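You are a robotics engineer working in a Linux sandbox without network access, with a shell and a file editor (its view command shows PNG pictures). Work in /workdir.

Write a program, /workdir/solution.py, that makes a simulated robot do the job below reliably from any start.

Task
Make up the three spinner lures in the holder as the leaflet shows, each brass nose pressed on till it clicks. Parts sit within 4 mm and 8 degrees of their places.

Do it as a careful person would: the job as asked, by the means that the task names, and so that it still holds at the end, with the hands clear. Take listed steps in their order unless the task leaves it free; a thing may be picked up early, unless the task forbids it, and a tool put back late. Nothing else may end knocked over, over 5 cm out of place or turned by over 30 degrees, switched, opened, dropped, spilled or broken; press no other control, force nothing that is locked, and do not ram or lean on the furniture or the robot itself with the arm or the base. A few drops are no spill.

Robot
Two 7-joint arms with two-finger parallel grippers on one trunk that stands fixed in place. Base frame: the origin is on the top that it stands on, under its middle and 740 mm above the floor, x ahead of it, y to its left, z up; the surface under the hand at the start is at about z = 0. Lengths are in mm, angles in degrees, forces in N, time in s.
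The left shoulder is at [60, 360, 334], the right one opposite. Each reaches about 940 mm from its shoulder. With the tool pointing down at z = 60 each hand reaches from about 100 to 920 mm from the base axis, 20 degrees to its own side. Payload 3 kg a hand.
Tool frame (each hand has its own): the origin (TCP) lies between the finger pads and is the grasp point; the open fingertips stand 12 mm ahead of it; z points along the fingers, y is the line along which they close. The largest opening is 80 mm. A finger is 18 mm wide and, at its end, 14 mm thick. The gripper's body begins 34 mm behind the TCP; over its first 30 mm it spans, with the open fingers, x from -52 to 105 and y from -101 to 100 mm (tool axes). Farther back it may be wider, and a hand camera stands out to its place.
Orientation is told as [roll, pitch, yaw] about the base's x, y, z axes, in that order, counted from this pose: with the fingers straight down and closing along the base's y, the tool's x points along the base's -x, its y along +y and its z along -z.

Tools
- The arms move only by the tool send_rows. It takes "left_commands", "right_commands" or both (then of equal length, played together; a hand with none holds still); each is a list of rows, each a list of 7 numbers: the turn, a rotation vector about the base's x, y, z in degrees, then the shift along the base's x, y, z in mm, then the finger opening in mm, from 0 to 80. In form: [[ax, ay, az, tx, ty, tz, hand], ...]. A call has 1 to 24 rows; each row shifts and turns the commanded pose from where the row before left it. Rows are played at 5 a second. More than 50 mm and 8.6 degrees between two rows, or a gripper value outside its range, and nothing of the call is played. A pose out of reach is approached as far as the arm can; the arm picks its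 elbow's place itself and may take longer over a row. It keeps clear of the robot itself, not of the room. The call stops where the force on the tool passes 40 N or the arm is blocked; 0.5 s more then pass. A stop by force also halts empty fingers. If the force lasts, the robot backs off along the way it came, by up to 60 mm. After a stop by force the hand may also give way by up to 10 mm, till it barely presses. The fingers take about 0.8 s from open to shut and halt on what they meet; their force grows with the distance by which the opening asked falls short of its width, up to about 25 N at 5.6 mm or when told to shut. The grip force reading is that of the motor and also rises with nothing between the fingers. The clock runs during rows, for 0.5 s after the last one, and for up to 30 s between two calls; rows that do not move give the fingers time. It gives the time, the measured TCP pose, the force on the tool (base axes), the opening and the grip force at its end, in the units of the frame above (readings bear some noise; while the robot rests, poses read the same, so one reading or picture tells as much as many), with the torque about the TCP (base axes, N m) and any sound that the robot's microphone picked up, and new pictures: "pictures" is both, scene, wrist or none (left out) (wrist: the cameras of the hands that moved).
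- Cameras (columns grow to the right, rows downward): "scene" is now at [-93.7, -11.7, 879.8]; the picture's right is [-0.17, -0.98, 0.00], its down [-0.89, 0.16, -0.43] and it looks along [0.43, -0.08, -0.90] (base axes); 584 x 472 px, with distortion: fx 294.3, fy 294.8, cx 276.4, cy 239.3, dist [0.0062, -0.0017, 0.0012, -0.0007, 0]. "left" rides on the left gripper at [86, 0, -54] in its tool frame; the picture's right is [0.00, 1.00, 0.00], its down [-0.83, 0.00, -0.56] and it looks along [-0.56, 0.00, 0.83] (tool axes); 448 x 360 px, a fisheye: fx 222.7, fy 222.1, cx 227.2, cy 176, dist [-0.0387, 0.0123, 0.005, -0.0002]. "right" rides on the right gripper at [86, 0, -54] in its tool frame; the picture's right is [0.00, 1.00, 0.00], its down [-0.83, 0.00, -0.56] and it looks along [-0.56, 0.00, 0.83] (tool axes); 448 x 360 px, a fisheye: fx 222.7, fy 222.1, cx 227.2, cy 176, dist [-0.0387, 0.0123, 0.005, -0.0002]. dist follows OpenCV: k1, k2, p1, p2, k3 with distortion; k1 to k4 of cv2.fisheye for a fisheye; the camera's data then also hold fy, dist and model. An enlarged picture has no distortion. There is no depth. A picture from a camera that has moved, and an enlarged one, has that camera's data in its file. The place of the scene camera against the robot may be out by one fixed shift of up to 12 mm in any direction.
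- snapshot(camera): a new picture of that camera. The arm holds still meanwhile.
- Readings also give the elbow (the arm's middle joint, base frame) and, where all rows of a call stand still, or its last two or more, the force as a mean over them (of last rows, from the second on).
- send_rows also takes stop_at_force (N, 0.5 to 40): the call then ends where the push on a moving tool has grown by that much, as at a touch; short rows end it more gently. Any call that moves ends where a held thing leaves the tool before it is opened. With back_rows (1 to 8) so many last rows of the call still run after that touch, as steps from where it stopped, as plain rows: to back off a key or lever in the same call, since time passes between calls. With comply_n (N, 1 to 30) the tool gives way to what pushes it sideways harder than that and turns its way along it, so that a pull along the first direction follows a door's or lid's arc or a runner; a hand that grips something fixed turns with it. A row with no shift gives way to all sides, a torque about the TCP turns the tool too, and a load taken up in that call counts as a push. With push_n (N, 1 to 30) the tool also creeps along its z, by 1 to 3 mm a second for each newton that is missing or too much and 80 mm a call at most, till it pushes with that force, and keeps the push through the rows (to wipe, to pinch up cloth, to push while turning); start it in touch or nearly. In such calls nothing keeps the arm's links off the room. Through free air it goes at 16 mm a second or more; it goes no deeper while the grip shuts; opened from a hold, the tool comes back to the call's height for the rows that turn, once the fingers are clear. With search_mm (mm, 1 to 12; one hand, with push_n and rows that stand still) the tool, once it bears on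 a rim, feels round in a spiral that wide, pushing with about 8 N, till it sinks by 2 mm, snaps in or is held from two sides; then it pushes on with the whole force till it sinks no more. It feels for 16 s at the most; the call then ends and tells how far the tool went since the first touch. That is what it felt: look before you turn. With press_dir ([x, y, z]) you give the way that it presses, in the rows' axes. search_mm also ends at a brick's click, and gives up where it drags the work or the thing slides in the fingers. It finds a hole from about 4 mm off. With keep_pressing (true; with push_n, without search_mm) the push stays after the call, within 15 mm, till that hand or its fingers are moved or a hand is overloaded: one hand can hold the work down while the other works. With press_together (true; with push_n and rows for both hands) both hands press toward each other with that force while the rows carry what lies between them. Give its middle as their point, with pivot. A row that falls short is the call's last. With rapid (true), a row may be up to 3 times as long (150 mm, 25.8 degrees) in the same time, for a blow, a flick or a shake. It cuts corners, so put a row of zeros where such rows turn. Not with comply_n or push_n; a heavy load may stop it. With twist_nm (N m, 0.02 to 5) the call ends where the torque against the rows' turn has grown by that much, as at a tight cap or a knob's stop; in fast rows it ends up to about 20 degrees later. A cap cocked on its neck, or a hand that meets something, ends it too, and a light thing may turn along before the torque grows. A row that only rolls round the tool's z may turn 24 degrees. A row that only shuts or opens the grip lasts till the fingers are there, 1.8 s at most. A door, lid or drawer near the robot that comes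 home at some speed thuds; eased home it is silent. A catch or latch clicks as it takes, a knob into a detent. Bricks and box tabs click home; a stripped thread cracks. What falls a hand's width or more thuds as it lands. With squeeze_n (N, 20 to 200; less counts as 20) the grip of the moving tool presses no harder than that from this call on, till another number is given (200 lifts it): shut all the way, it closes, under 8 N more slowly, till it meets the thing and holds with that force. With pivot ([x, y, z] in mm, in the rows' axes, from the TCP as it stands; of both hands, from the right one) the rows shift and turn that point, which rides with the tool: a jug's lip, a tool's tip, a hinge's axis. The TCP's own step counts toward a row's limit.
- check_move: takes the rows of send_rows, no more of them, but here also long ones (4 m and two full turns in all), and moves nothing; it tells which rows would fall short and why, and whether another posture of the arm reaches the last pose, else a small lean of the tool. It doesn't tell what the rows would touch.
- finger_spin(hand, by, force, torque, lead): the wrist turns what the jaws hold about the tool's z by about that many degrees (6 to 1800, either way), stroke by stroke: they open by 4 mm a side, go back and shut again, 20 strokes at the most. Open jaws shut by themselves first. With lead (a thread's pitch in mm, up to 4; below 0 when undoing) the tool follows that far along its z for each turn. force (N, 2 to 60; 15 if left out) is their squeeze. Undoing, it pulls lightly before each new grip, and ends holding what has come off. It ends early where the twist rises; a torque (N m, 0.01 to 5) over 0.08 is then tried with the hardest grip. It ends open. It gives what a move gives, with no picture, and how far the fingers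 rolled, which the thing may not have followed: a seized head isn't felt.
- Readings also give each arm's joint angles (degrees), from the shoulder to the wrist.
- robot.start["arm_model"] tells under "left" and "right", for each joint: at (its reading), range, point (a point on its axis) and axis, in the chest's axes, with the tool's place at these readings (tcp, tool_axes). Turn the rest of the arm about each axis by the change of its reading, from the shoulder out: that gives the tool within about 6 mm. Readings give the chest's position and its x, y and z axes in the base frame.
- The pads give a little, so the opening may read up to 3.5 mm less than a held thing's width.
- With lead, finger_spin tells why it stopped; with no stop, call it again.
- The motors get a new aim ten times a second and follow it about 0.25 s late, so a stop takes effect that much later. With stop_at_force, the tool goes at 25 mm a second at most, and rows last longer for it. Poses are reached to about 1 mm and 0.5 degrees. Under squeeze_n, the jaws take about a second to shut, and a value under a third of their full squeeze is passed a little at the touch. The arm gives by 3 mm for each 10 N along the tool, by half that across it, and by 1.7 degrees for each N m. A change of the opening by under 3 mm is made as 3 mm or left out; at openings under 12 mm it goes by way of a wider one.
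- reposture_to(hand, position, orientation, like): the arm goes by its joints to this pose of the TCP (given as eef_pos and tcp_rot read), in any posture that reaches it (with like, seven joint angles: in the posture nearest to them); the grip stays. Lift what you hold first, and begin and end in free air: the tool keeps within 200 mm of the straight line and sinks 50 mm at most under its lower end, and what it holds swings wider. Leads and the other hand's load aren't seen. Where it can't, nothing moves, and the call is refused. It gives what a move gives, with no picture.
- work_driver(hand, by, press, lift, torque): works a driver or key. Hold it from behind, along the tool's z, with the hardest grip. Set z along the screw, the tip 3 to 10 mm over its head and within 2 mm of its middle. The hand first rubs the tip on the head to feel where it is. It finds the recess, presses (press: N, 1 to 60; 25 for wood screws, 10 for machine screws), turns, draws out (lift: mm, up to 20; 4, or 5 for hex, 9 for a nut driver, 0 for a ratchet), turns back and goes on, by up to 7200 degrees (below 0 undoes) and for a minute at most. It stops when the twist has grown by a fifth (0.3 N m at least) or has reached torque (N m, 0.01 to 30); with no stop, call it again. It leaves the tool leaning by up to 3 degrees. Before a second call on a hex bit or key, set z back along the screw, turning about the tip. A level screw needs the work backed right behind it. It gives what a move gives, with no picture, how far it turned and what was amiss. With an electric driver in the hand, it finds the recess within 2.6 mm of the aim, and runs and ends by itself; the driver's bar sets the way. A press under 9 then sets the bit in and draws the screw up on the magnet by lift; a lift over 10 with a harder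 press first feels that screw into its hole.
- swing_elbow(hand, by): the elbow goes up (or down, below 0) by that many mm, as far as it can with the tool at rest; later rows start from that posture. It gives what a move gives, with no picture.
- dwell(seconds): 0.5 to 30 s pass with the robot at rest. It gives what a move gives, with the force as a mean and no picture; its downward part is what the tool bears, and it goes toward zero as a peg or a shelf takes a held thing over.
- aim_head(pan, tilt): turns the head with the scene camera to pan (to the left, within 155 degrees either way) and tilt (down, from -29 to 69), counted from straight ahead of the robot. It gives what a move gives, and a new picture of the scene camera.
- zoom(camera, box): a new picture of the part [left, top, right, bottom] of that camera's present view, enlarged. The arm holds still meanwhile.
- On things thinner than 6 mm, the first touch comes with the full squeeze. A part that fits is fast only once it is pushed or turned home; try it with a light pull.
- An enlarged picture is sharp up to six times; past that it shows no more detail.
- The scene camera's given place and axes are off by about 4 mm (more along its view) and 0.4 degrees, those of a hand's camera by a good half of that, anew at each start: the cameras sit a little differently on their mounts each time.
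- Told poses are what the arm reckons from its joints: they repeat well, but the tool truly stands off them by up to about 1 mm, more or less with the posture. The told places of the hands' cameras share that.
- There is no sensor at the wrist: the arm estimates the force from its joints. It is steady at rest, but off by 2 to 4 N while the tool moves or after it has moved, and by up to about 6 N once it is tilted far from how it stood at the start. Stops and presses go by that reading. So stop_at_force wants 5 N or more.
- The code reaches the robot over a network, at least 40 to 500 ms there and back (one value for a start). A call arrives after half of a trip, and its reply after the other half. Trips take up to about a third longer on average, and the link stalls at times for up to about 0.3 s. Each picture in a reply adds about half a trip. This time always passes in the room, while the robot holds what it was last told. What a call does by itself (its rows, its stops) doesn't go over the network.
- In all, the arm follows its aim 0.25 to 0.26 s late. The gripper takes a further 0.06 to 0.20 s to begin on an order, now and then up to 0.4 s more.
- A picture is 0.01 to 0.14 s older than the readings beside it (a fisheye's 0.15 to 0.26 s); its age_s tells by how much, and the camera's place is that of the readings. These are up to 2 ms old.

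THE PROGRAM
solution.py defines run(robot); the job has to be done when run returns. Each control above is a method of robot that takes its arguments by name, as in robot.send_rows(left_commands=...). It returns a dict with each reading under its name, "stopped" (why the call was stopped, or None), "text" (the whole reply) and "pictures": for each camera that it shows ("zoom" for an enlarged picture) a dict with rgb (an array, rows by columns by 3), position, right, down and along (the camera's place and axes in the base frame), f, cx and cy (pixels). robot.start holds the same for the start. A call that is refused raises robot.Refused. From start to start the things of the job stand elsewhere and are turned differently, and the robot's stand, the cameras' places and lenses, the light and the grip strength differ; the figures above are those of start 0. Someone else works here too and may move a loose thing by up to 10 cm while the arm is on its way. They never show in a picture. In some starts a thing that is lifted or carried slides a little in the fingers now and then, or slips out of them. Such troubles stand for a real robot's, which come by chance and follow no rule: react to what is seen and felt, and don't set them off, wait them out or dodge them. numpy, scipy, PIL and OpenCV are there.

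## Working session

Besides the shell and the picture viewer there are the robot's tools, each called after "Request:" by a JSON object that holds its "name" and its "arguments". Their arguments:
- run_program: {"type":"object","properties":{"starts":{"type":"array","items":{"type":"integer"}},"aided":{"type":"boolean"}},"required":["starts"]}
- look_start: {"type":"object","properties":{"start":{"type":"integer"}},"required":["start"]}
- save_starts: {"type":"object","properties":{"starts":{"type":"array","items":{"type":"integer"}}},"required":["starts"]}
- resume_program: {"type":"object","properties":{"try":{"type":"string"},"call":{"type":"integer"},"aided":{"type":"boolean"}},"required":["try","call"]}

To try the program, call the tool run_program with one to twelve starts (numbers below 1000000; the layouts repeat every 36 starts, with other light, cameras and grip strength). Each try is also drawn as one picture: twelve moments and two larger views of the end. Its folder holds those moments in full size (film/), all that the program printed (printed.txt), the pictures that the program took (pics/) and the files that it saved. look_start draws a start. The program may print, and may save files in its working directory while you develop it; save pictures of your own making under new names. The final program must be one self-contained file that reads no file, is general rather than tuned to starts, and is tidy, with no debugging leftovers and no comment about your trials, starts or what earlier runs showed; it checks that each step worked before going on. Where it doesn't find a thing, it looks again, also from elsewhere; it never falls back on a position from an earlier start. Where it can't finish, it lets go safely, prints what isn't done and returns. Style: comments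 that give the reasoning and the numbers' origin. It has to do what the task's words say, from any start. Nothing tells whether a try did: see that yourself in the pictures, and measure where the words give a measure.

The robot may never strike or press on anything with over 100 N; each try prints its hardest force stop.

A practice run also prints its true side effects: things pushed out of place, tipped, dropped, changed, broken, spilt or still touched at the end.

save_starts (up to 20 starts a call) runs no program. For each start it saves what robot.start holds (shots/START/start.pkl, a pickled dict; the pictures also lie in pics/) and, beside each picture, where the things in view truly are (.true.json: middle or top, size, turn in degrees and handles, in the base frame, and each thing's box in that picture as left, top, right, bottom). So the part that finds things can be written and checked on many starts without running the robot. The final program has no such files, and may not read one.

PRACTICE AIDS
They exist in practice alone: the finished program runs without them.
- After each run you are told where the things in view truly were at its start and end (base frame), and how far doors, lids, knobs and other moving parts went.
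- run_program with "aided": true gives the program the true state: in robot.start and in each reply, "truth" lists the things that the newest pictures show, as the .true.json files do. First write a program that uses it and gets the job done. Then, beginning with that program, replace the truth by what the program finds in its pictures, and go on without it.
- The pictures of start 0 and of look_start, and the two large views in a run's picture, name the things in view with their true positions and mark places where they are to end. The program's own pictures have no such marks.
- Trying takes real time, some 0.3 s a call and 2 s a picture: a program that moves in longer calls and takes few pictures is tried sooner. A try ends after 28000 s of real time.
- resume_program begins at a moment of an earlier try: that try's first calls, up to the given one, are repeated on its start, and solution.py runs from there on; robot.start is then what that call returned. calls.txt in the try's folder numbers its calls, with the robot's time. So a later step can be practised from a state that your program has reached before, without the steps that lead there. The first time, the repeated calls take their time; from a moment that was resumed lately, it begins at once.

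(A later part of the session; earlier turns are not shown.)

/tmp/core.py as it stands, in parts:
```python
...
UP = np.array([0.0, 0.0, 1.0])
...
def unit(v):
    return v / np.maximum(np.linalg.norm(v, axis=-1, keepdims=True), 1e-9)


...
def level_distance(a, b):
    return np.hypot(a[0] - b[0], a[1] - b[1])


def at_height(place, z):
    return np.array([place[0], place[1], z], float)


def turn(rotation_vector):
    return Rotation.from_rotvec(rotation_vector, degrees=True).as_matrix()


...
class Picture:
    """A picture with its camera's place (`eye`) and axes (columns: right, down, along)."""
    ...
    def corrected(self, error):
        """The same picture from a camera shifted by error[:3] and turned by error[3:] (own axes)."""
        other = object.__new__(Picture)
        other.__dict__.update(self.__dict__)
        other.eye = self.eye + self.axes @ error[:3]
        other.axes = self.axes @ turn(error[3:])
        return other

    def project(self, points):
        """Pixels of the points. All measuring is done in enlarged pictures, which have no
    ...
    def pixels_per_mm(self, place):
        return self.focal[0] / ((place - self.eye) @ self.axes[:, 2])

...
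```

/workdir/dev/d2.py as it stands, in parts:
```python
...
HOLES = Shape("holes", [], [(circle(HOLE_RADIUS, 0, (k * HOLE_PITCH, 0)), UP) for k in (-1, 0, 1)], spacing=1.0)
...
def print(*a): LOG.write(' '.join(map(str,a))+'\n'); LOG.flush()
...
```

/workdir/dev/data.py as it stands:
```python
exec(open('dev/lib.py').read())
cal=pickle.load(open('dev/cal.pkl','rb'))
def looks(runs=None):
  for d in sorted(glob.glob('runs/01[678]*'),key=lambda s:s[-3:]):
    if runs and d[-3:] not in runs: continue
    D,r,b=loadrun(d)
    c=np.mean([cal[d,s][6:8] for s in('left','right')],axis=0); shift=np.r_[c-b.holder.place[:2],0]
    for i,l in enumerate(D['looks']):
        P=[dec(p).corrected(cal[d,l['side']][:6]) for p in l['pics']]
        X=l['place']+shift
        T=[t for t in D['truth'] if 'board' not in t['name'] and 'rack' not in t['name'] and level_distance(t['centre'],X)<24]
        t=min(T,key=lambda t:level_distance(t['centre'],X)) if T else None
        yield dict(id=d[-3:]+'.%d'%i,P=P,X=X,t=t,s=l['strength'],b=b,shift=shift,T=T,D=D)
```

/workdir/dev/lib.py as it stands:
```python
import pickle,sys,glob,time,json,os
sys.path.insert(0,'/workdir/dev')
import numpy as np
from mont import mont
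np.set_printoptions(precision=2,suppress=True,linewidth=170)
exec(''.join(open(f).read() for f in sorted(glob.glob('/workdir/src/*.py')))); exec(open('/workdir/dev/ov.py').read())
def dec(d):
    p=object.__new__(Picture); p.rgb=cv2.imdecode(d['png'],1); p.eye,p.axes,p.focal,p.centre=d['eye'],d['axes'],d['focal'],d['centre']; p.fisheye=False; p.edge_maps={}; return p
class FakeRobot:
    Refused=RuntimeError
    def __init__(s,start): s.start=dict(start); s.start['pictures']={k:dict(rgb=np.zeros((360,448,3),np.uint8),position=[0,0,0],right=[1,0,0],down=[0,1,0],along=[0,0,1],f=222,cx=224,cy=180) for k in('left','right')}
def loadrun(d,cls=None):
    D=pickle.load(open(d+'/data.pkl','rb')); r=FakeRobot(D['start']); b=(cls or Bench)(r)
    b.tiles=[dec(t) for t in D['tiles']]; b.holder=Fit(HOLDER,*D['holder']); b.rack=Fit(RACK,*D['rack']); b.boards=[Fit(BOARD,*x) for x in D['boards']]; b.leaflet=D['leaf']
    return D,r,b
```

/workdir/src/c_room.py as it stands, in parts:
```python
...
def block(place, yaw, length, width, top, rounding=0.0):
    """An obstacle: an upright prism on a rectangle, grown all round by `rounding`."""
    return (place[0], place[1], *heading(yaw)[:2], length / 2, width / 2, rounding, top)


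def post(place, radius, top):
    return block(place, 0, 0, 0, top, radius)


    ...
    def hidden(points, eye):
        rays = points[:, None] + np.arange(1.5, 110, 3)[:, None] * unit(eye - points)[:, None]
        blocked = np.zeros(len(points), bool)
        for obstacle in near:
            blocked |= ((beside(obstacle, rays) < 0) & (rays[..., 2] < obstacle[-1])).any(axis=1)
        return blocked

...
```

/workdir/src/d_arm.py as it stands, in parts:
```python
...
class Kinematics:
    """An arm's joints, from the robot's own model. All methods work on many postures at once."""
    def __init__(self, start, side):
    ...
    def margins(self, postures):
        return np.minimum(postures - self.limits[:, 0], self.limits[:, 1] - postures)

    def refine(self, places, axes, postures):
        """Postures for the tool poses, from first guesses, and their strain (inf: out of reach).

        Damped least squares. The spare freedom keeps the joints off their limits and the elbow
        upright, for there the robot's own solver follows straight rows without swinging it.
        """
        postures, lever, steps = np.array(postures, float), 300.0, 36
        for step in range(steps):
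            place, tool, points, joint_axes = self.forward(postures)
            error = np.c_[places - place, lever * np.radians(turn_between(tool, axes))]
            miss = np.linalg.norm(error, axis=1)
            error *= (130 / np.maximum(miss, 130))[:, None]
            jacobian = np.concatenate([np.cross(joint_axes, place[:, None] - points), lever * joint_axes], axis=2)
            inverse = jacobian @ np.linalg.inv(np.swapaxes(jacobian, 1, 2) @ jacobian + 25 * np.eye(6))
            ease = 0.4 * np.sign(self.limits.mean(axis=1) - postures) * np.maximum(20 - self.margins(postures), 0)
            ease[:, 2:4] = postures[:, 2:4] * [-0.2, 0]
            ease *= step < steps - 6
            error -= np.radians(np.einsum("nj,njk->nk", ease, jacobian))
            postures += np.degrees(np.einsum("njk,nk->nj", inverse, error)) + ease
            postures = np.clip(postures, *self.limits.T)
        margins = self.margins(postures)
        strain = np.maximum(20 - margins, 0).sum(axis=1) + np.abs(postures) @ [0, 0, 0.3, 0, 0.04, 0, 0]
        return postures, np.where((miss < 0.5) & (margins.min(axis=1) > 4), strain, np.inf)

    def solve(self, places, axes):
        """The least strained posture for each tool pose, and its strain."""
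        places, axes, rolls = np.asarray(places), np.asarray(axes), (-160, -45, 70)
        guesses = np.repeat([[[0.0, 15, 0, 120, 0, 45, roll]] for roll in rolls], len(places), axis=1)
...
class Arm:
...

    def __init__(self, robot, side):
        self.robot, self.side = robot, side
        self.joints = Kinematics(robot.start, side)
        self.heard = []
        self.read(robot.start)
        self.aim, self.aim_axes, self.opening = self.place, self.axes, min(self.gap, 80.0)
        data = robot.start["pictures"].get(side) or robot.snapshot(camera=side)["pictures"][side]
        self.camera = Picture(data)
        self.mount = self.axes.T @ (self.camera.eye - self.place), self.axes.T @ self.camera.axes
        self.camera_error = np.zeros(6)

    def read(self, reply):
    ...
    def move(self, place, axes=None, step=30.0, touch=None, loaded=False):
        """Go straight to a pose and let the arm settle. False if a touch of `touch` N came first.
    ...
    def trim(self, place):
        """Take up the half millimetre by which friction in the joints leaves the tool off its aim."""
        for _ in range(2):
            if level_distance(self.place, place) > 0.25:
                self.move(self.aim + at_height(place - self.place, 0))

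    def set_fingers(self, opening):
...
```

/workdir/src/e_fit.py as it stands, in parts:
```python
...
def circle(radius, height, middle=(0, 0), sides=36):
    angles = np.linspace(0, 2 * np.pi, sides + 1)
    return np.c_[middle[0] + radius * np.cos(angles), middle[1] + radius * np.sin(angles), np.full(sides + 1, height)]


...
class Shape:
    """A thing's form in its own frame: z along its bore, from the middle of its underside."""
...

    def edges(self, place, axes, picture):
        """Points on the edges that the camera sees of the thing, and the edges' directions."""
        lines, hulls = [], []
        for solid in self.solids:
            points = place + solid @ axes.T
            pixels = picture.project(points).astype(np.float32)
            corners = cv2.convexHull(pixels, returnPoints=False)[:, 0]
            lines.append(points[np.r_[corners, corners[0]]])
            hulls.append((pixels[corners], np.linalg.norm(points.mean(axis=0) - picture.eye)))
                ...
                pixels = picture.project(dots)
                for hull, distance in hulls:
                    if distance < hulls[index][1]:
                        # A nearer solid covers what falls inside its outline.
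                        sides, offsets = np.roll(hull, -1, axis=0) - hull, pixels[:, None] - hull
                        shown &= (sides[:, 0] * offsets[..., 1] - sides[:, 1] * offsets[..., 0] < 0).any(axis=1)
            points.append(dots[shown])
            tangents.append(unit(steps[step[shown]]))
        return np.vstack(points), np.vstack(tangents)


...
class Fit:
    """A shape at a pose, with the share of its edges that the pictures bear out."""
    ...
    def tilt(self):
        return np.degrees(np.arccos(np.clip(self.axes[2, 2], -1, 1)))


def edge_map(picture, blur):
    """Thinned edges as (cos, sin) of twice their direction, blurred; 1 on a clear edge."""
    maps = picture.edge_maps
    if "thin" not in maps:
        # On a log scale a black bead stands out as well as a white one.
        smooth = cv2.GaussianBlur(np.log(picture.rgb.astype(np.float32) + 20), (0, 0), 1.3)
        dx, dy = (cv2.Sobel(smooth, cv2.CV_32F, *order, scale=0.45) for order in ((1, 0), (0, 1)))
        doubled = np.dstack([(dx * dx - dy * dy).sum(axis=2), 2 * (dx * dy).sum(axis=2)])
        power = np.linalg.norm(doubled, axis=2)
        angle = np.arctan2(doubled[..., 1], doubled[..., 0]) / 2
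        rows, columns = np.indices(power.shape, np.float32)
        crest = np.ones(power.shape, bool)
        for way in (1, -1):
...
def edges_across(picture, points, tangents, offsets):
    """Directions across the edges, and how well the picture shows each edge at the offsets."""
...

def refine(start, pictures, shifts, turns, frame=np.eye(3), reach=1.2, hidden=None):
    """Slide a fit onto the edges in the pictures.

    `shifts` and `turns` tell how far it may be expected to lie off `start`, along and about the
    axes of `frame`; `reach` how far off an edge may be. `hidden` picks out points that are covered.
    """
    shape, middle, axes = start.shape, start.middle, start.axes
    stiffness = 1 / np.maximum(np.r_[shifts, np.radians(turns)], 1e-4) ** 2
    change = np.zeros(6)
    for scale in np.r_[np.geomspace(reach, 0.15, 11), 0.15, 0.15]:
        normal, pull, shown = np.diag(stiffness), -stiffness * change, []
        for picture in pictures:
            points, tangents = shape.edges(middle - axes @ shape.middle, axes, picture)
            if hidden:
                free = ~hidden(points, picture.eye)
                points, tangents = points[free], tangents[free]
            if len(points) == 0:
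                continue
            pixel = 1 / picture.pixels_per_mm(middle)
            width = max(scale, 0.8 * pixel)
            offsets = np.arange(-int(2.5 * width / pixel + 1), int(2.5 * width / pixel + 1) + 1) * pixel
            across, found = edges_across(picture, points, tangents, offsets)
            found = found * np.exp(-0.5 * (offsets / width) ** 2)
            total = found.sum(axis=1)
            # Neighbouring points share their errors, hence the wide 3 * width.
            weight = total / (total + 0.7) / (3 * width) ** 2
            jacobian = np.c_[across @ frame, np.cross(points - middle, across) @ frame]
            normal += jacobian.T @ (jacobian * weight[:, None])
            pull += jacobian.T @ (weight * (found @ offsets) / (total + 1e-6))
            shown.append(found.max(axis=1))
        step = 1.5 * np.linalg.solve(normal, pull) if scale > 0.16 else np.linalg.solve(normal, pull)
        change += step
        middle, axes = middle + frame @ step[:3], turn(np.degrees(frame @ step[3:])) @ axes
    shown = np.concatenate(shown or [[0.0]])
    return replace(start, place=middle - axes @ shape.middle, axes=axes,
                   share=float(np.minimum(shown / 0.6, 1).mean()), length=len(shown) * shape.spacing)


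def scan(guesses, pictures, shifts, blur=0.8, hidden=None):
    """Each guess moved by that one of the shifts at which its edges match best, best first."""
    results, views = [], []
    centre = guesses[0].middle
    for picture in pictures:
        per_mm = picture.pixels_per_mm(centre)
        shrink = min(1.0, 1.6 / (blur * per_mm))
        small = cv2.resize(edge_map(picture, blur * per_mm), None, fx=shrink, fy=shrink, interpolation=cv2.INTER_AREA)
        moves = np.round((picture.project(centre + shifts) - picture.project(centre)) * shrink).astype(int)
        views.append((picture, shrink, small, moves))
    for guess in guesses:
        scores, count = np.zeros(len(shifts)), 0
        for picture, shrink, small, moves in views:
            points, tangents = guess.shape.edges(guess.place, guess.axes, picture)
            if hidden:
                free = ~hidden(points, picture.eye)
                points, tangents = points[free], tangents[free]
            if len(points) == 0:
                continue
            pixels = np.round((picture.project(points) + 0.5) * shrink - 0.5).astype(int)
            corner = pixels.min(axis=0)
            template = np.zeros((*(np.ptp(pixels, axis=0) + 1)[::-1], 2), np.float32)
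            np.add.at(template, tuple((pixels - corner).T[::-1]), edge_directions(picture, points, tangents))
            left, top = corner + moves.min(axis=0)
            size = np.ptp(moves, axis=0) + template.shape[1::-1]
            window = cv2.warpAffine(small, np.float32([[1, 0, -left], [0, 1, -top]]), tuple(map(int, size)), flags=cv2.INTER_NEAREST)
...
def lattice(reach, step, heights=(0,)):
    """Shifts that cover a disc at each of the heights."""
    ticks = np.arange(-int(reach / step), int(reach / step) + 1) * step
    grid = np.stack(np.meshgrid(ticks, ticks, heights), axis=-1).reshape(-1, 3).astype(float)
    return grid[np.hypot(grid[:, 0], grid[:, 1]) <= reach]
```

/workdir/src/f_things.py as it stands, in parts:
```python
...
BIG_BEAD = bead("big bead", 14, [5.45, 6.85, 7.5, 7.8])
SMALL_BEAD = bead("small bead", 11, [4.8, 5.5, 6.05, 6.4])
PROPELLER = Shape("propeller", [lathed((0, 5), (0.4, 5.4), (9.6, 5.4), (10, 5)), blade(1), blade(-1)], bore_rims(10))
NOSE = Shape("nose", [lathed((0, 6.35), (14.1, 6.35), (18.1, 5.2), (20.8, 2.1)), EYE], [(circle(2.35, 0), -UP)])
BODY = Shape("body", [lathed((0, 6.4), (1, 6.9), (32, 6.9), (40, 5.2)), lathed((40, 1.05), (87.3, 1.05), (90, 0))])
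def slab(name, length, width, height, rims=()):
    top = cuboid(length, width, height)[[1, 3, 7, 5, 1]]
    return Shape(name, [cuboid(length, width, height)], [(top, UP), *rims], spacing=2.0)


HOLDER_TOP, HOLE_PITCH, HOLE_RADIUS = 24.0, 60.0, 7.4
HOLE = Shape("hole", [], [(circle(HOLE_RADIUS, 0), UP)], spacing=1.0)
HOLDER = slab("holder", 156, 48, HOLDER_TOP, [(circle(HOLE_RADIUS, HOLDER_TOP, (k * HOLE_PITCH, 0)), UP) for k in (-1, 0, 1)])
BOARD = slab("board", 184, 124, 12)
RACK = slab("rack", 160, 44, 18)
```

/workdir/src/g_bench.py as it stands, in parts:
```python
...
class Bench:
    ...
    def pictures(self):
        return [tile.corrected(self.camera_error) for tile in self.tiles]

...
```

View /workdir/v/m.png

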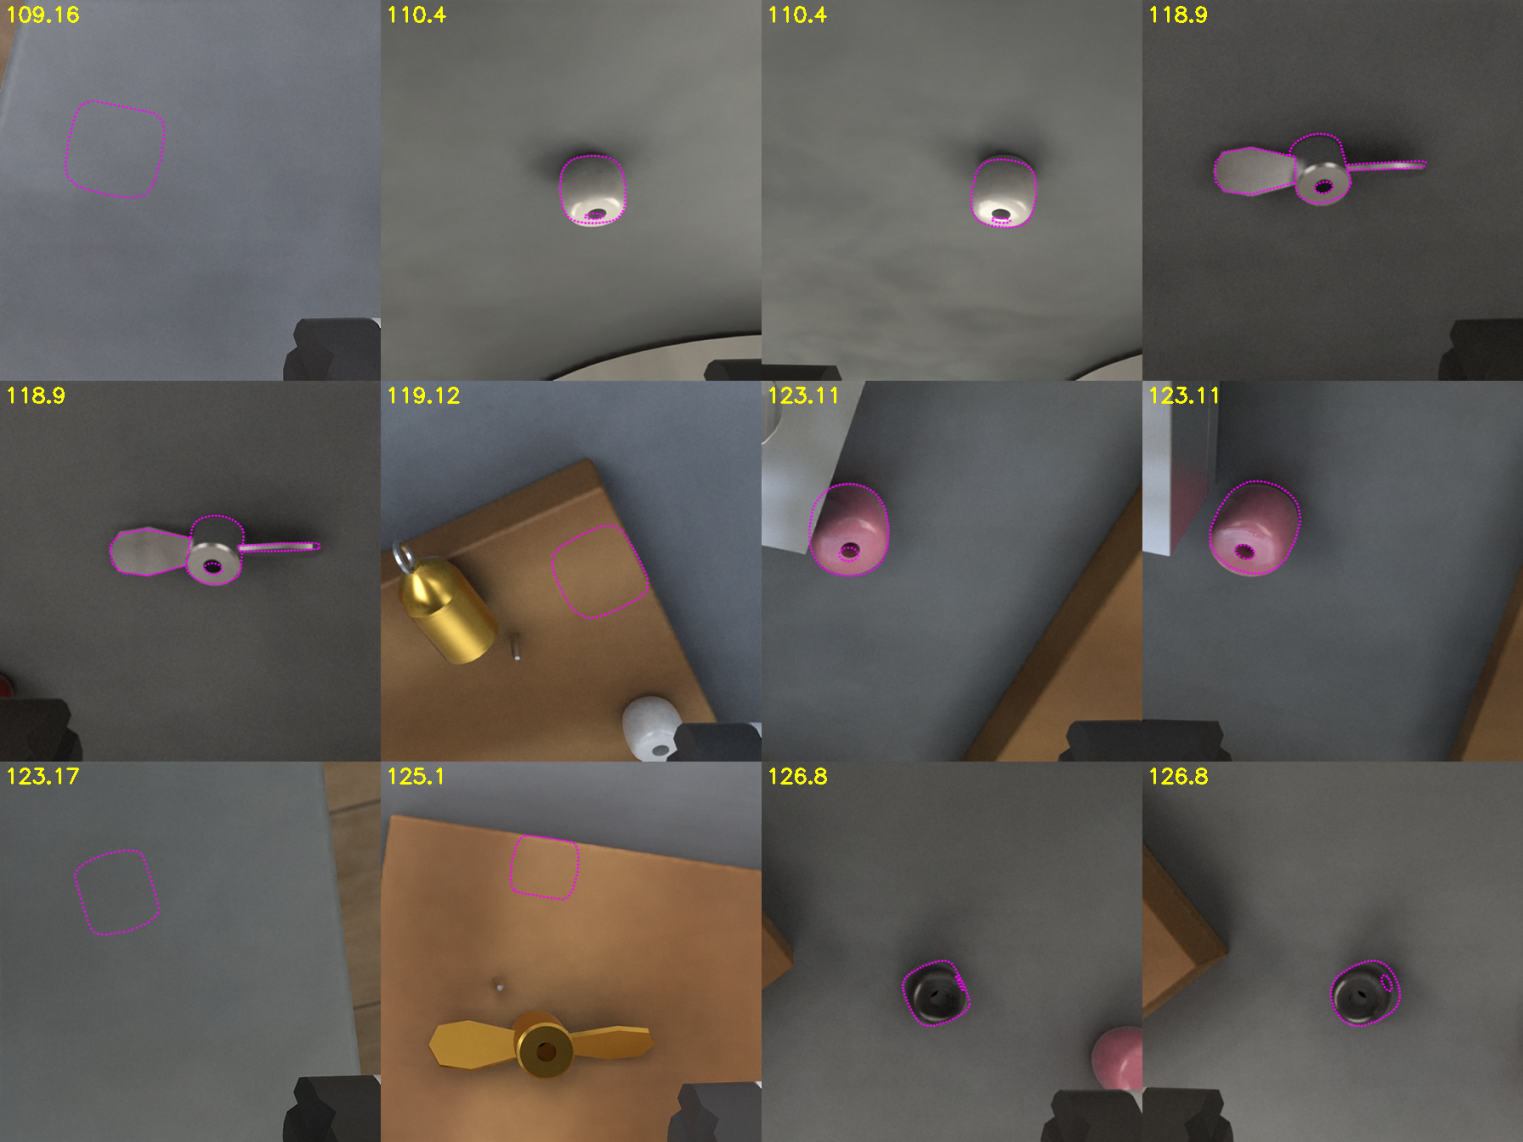

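```bash
cd /workdir; python3 - <<'E'
s=open('src/e_fit.py').read()
old=s[s.index("def refine("):s.index("def scan(")]
s=s.replace(old,'''def refine(start, pictures, shifts, turns, frame=np.eye(3), reach=1.2, hidden=None):
    """Slide a fit onto the edges in the pictures.

    `shifts` and `turns` tell how far it may be expected to lie off `start`, along and about the
    axes of `frame`; `reach` how far off an edge may be. `hidden` picks out points that are covered.
    """
    shape, middle, axes = start.shape, start.middle, start.axes
    # Unknowns: shift, turn, and a shift for each picture, as the arm's poses disagree a little.
    slack = [0.2 if len(pictures) > 1 else 0] * 3 * len(pictures)
    stiffness = 1 / np.maximum(np.r_[shifts, np.radians(turns), slack], 1e-4) ** 2
    change = np.zeros(len(stiffness))
    for scale in np.r_[np.geomspace(reach, 0.15, 11), 0.15, 0.15]:
        normal, pull, shown = np.diag(stiffness), -stiffness * change, []
        for index, picture in enumerate(pictures):
            own = slice(6 + 3 * index, 9 + 3 * index)
            points, tangents = shape.edges(middle + change[own] - axes @ shape.middle, axes, picture, hidden)
            if len(points) == 0:
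                continue
            pixel = 1 / picture.pixels_per_mm(middle)
            width = max(scale, 0.8 * pixel)
            offsets = np.arange(-int(2.5 * width / pixel + 1), int(2.5 * width / pixel + 1) + 1) * pixel
            across, found = edges_across(picture, points, tangents, offsets)
            found = found * np.exp(-0.5 * (offsets / width) ** 2)
            total = found.sum(axis=1)
            # Neighbouring points share their errors, hence the wide 3 * width.
            weight = total / (total + 0.7) / (3 * width) ** 2
            jacobian = np.zeros((len(points), len(change)))
            jacobian[:, :6], jacobian[:, own] = np.c_[across @ frame, np.cross(points - middle, across) @ frame], across
            normal += jacobian.T @ (jacobian * weight[:, None])
            pull += jacobian.T @ (weight * (found @ offsets) / (total + 1e-6))
            shown.append(found.max(axis=1))
        step = np.linalg.solve(normal, pull) * (1.5 if scale > 0.16 else 1)
        change += step
        middle, axes = middle + frame @ step[:3], turn(np.degrees(frame @ step[3:6])) @ axes
    shown = np.concatenate(shown or [[0.0]])
    return replace(start, place=middle - axes @ shape.middle, axes=axes,
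                   share=float(np.minimum(shown / 0.6, 1).mean()), length=len(shown) * shape.spacing)


''')
s=s.replace('''            points, tangents = guess.shape.edges(guess.place, guess.axes, picture)
            if hidden:
                free = ~hidden(points, picture.eye)
                points, tangents = points[free], tangents[free]
''','''            points, tangents = guess.shape.edges(guess.place, guess.axes, picture, hidden)
''')
s=s.replace("def edges(self, place, axes, picture):","def edges(self, place, axes, picture, hidden=None):")
s=s.replace('''        return np.vstack(points), np.vstack(tangents)
''','''        points, tangents = np.vstack(points), np.vstack(tangents)
        pixels = picture.project(points)
        shown = ((pixels > 0) & (pixels < picture.rgb.shape[1::-1])).all(axis=1)
        if hidden:
            shown &= ~hidden(points, picture.eye)
        return points[shown], tangents[shown]
''')
s=s.replace('''        return np.degrees(np.arccos(np.clip(self.axes[2, 2], -1, 1)))
''','''        return np.degrees(np.arccos(np.clip(self.axes[2, 2], -1, 1)))

    def turned(self, rotation_vector):
        """The same thing turned about its middle."""
        axes = turn(rotation_vector) @ self.axes
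        return replace(self, place=self.middle - axes @ self.shape.middle, axes=axes)

    def seen_from(self, place, axes):
        """The same thing told in the frame of a tool at that pose."""
        return replace(self, place=(self.place - place) @ axes, axes=axes.T @ self.axes)

    def carried(self, place, axes):
        """The reverse of seen_from."""
        return replace(self, place=place + axes @ self.place, axes=axes @ self.axes)
''')
open('src/e_fit.py','w').write(s)

s=open('src/d_arm.py').read()
s=s.replace('''        strain = np.maximum(20 - margins, 0).sum(axis=1) + np.abs(postures) @ [0, 0, 0.3, 0, 0.04, 0, 0]
        return postures, np.where((miss < 0.5) & (margins.min(axis=1) > 4), strain, np.inf)
''','''        strain = np.maximum(20 - margins, 0).sum(axis=1) + np.abs(postures) @ [0, 0, 0.3, 0, 0.04, 0, 0]
        # Straight rows need reach to spare. The elbow is stretched at 27 degrees, and 55 leave 20 mm;
        # the wrist is stretched at 0.
        strain += np.maximum(75 - postures[:, 3], 0) + np.maximum(20 - postures[:, 5], 0)
        return postures, np.where((miss < 0.5) & (margins.min(axis=1) > 4) & (postures[:, 3] > 55), strain, np.inf)
''')
s=s.replace('''    def __init__(self, robot, side):
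        self.robot, self.side = robot, side
        self.joints = Kinematics(robot.start, side)
''','''    def __init__(self, robot, side, home):
        self.robot, self.side, self.home = robot, side, np.array(home, float)
        self.joints = Kinematics(robot.start, side)
        self.base = self.joints.points[0]
''')
s=s.replace('''            if level_distance(self.place, place) > 0.25:
                self.move(self.aim + at_height(place - self.place, 0))
''','''            if level_distance(self.place, place) > 0.25 or abs(self.place[2] - place[2]) > 0.5:
                self.move(self.aim + place - self.place)
''')
open('src/d_arm.py','w').write(s)

s=open('src/f_things.py').read()
s=s.replace('''HOLDER = slab("holder", 156, 48, HOLDER_TOP, [(circle(HOLE_RADIUS, HOLDER_TOP, (k * HOLE_PITCH, 0)), UP) for k in (-1, 0, 1)])
''','''HOLES = Shape("holes", [], [(circle(HOLE_RADIUS, HOLDER_TOP, (k * HOLE_PITCH, 0)), UP) for k in (-1, 0, 1)], spacing=1.0)
HOLDER = slab("holder", 156, 48, HOLDER_TOP, HOLES.rims)
''')
s=s.replace('''RACK = slab("rack", 160, 44, 18)
''','''RACK = slab("rack", 160, 44, 18)
RACK_PITCH, RACK_FLOOR = 52.0, 4.0
LEVELS = np.array([0, RACK_FLOOR, 12, 18, HOLDER_TOP])  # of the tops that a part may rest on

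# The leaflet, step by step: the part, the height at which its underside comes to sit, and its
# colour for the holes with the yellow, the green and the blue mark.
MARKS = ("yellow", "green", "blue")
LEAFLET = [(BODY, 6.0, MARKS),
           (BIG_BEAD, 46.0, ("red", "orange", "pink")),
           (PROPELLER, 60.0, ("gold", "silver", "gold")),
           (SMALL_BEAD, 70.0, ("black", "white", "yellow")),
           (NOSE, 82.0, ("brass", "brass", "brass"))]
SEAT = {shape: seat for shape, seat, _ in LEAFLET}
PALETTE = {shape: colours for shape, _, colours in LEAFLET}
WIRE_TIP = SEAT[BODY] + 90

# Red, green and blue over the strongest of them, and that one over the surroundings'.
TINTS = {"red": (1, 0.33, 0.31, 1.3), "orange": (1, 0.53, 0.25, 1.3), "pink": (1, 0.61, 0.71, 1.3),
         "gold": (1, 0.75, 0.31, 1.3), "brass": (1, 0.75, 0.31, 1.3), "silver": (1, 0.98, 0.94, 1.3),
         "black": (1, 0.98, 0.97, 0.45), "white": (1, 0.97, 0.93, 1.3), "yellow": (1, 0.82, 0.25, 1.3),
         "green": (0.42, 1, 0.45, 1.3), "blue": (0.28, 0.48, 1, 1.3)}
''')
open('src/f_things.py','w').write(s)
E
cat > src/h_know.py <<'E'
# ---------------------------------------------------------------------------------------------
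# Telling the parts apart
# ---------------------------------------------------------------------------------------------

SURE = 0.55  # a part that is there bears out 0.6 to 0.9 of its outline, clutter up to 0.45


def attitudes(shape, leaning):
    """Axes in which the shape rests on a flat top or, if `leaning`, against an edge as well."""
    # Each entry: roll about the shape's x, pitch about its y, and the yaws worth telling apart.
    if shape is PROPELLER:
        flat = [(0, 0, range(0, 180, 10)), (90, 0, range(0, 180, 10))]
        more = [(roll, pitch, range(0, 180, 10)) for roll, pitch in ((30, 0), (-30, 0))]
        more += [(roll, 18, range(0, 360, 10)) for roll in (0, 45, 90, 135)]
    elif shape is NOSE:
        flat = [(0, 0, range(0, 180, 15)), (0, 90, range(0, 360, 12))]
        more = [(0, pitch, range(0, 360, 12)) for pitch in (22, 45, 68, 112)]
    elif shape is BODY:
        flat = [(0, 0, [0]), (0, 90, range(0, 360, 5))]
        more = [(0, pitch, range(0, 360, 5)) for pitch in (70, 80, 98)]
    else:
        flat = [(0, 0, [0]), (0, 90, range(0, 180, 20))]
        more = [(0, pitch, range(0, 360, 30)) for pitch in (22, 45, 68)]
    return [turn(yaw * UP) @ turn([0, pitch, 0]) @ turn([roll, 0, 0])
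            for roll, pitch, yaws in flat + (more if leaning else []) for yaw in yaws]


def recognise(pictures, place, shapes, hidden, reach=14):
    """The best fit of any of the shapes with its middle within `reach` of the place, or None."""
    def guesses(shape, middle, leaning):
        return [Fit(shape, middle - axes @ shape.middle, axes) for axes in attitudes(shape, leaning)]

    fits = []
    for shape in shapes:
        # A part's middle may be anywhere from 5 above the bench to 7 above the holder.
        rough = scan(guesses(shape, at_height(place, 17), False), pictures, lattice(reach, 1.2, range(-12, 16, 3)), 1.2)[0]
        if rough.share > 0.2:
            close = scan(guesses(shape, rough.middle, True), pictures, lattice(4, 0.8, range(-4, 5, 2)))
            close = close[:3] + [guess for guess in close[3:] if guess.tilt < 1][:1]
            close = [refine(guess, pictures, (2, 2, 2), (12, 12, 12), hidden=hidden) for guess in close]
            # A bead looks much the same from all sides; in doubt it stands as beads mostly do.
            fits.append(max(close, key=lambda fit: fit.share + 0.04 * (fit.tilt < 8)))
    fits = [fit for fit in fits if fit.share > SURE and fit.length > 30]
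    if not fits:
        return None
    fit = max(fits, key=lambda fit: fit.evidence)
    if fit.shape not in (NOSE, BODY) and fit.tilt > 90:
        fit = fit.turned(180 * fit.axes[:, 0])  # beads and propellers are alike at both ends
    return replace(fit, colour=colour_of(fit, pictures))


def settled(fit):
    """A fit that is all but upright or lying is exactly so, and rests on the nearest top."""
    for pitch in (0, 90):
        if abs(fit.tilt - pitch) < 6:
            fit = fit.turned((fit.tilt - pitch) * unit(np.cross(fit.axes[:, 2], UP)))
    gaps = fit.points[:, 2].min() - LEVELS
    gap = gaps[np.abs(gaps).argmin()]
    return replace(fit, place=fit.place - gap * UP) if abs(gap) < 2.5 else fit


def tint_mismatch(rgb, surroundings, colour):
    rgb = np.asarray(rgb) + 4.0
    *hue, lightness = TINTS[colour]
    return np.sum((rgb / rgb.max() - hue) ** 2) + 0.03 * np.log(rgb.max() / (np.max(surroundings) + 4.0) / lightness) ** 2


def colour_of(fit, pictures):
    inner, outer = [], []
    for picture in pictures:
        mask = np.zeros(picture.rgb.shape[:2], np.uint8)
        for solid in fit.shape.solids[:3 if fit.shape is PROPELLER else 1]:
            pixels = picture.project(fit.place + solid @ fit.axes.T)
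            cv2.fillConvexPoly(mask, cv2.convexHull(np.round(pixels).astype(np.int32)), 1)
        inner.append(picture.rgb[cv2.erode(mask, np.ones((5, 5))) > 0])
        outer.append(picture.rgb[mask == 0])
    inner, outer = (np.median(np.vstack(pixels), axis=0) for pixels in (inner, outer))
    return min(PALETTE[fit.shape], key=lambda colour: tint_mismatch(inner, outer, colour))


def footprints(fit):
    """Obstacles that stand for a part."""
    if fit.shape is BODY and fit.tilt < 20:
        # As thick as the body all the way up: a thin wire would pass between the hand's balls.
        return [post(fit.middle, 7.5, fit.points[:, 2].max())]
    things = []
    for points in [fit.place + solid @ fit.axes.T for solid in fit.shape.solids] if fit.shape is BODY else [fit.points]:
        middle, (length, width), yaw = cv2.minAreaRect(points[:, :2].astype(np.float32))
        rounding = 0.4 * min(length, width)
        things.append(block(middle, yaw, length - 2 * rounding, width - 2 * rounding, points[:, 2].max(), rounding))
    return things


def camera_error(sightings, spread, slack, places, guess=(), views=0):
    """Solve for a camera's error (see Picture.corrected) from where things showed in its pictures.

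    `sightings` holds (number of the view, picture, key, apparent place). places(unknowns) gives
    the true places by their keys, and `guess` starts those unknowns off. The error is expected to
    be as large as `spread`, and each of the `views` to be out by `slack` on its own.
    """
    def misfit(values):
        error, unknowns, shifts = np.split(values, [6, 6 + len(guess)])
        true, shifts = places(unknowns), shifts.reshape(-1, 3)
        misses = [(picture.corrected(error).project(true[key] + shifts[view]) - picture.project(apparent))
                  / picture.pixels_per_mm(apparent) for view, picture, key, apparent in sightings]
        return np.r_[error / spread, shifts.ravel() / slack, np.ravel(misses) / (slack / 3)]

    values = least_squares(misfit, np.r_[np.zeros(6), guess, np.zeros(3 * views)], loss="soft_l1", f_scale=2.0).x
    return values[:6], values[6:6 + len(guess)]


E
cat > dev/t8.py <<'E'
exec(open('dev/data.py').read())
runs=[str(k) for k in range(108,128)][int(sys.argv[1])::2]; out=[]
for l in looks(runs):
    b=l['b']; sh=l['shift']
    t=time.time(); F=recognise(l['P'],l['X'],[BIG_BEAD,SMALL_BEAD,PROPELLER,NOSE] if l['s']<1 else [BODY],None)
    T=[t for t in l['T'] if F and all(w in t['name'] for w in F.shape.name.split()+[F.colour]) and np.linalg.norm(F.place+F.axes@[0,0,t['size'][2]/2]-t['centre'])<5]
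    ok=bool(T) and abs(min(T[0]['tilt'],180-T[0]['tilt'])-min(F.tilt,180-F.tilt))<6
    print('OK ' if ok else 'NONE' if F is None and not l['t'] else 'BAD',l['id'],'%.1f'%(time.time()-t),F and '%s %s %.2f t%.0f z%.1f'%(F.colour,F.shape.name,F.share,F.tilt,F.points[:,2].min()),l['t'] and (l['t']['name'],l['t']['tilt']),flush=True)
E
export OMP_NUM_THREADS=1 OPENBLAS_NUM_THREADS=1; time (timeout 570 python3 dev/t8.py 0 >/tmp/r0.txt 2>&1 & timeout 570 python3 dev/t8.py 1 > /tmp/r1.txt 2>&1; wait); cat /tmp/r[01].txt | cut -d' ' -f1 | sort | uniq -c; grep -hv "^OK\|^NONE" /tmp/r[01].txt; grep -h "^OK" /tmp/r[01].txt | grep " 0\.[56]. t"
```

```text
     27 BAD
     29 NONE
    264 OK
BAD 108.9 2.6 blue body 0.60 t0 z12.2 ('blue lure body', 0)
BAD 108.10 2.6 yellow body 0.60 t0 z11.5 ('yellow lure body', 0)
BAD 112.0 0.6 None ('small white bead', 0)
BAD 114.4 2.2 green body 0.62 t0 z15.9 ('green lure body', 0)
BAD 116.5 2.6 blue body 0.64 t1 z12.2 ('blue lure body', 0)
BAD 116.10 2.2 green body 0.58 t0 z11.5 ('green lure body', 0)
BAD 118.9 4.1 silver propeller 0.63 t12 z-0.7 ('silver propeller', 0)
BAD 120.2 0.8 None ('big pink bead', 0)
BAD 120.6 3.9 blue body 0.62 t1 z10.1 ('blue lure body', 0)
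BAD 120.9 2.7 green body 0.62 t0 z13.7 ('green lure body', 0)
BAD 122.0 0.5 None ('gold propeller', 0)
BAD 122.7 3.3 None ('yellow lure body', 0)
BAD 126.8 3.1 black small bead 0.69 t7 z-0.6 ('small black bead', 0)
BAD 126.9 2.6 yellow body 0.63 t0 z14.7 ('yellow lure body', 0)
BAD 109.8 3.1 blue body 0.62 t0 z9.7 ('blue lure body', 0)
BAD 109.9 3.4 yellow body 0.66 t0 z9.4 ('yellow lure body', 0)
BAD 111.4 2.1 green body 0.58 t0 z14.2 ('green lure body', 0)
BAD 111.13 0.6 None ('silver propeller', 0)
BAD 113.4 2.3 yellow body 0.63 t0 z8.9 ('yellow lure body', 0)
BAD 115.8 2.4 None ('yellow lure body', 0)
BAD 117.9 3.7 green body 0.58 t0 z14.3 ('green lure body', 0)
BAD 121.7 2.2 blue body 0.63 t0 z14.3 ('blue lure body', 0)
BAD 121.8 2.3 yellow body 0.63 t0 z13.6 ('yellow lure body', 0)
BAD 123.7 3.2 yellow body 0.63 t0 z14.6 ('yellow lure body', 0)
BAD 123.9 3.7 blue body 0.62 t0 z13.8 ('blue lure body', 0)
BAD 123.12 2.6 green body 0.64 t0 z11.1 ('green lure body', 0)
BAD 125.6 2.9 green body 0.61 t1 z13.1 ('green lure body', 0)
OK  108.8 2.2 green body 0.65 t0 z4.0 ('green lure body', 0)
OK  108.13 2.3 silver propeller 0.65 t4 z-0.2 ('silver propeller', 0)
OK  110.8 2.6 green body 0.65 t0 z4.4 ('green lure body', 0)
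OK  112.3 3.1 silver propeller 0.67 t78 z0.3 ('silver propeller', 80)
OK  112.5 2.2 yellow body 0.67 t0 z5.2 ('yellow lure body', 0)
OK  112.7 2.2 blue body 0.66 t0 z4.7 ('blue lure body', 0)
OK  118.5 3.8 green body 0.69 t0 z4.1 ('green lure body', 0)
OK  118.7 3.6 blue body 0.68 t0 z4.5 ('blue lure body', 0)
OK  118.8 3.6 yellow body 0.65 t0 z5.4 ('yellow lure body', 0)
OK  120.5 3.8 yellow body 0.66 t1 z7.7 ('yellow lure body', 0)
OK  122.4 2.3 green body 0.66 t1 z2.4 ('green lure body', 0)
OK  122.9 3.7 black small bead 0.69 t3 z-0.6 ('small black bead', 0)
OK  124.6 2.3 yellow body 0.64 t0 z4.9 ('yellow lure body', 0)
OK  124.8 2.3 blue body 0.69 t0 z5.1 ('blue lure body', 0)
OK  124.9 2.3 green body 0.69 t0 z4.7 ('green lure body', 0)
OK  109.7 3.4 green body 0.62 t1 z4.3 ('green lure body', 0)
OK  113.6 2.8 blue body 0.65 t1 z5.9 ('blue lure body', 0)
OK  113.9 2.4 green body 0.65 t1 z3.3 ('green lure body', 0)
OK  115.6 2.4 green body 0.67 t0 z2.8 ('green lure body', 0)
OK  119.5 3.6 green body 0.68 t0 z4.7 ('green lure body', 0)
OK  119.8 3.7 yellow body 0.66 t0 z5.0 ('yellow lure body', 0)
OK  125.11 2.5 yellow body 0.68 t0 z4.5 ('yellow lure body', 0)
OK  127.5 2.1 green body 0.69 t0 z4.8 ('green lure body', 0)
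OK  127.7 2.5 blue body 0.69 t0 z4.7 ('blue lure body', 0)
real	7m56.763s
user	15m36.750s
sys	0m0.865s
```

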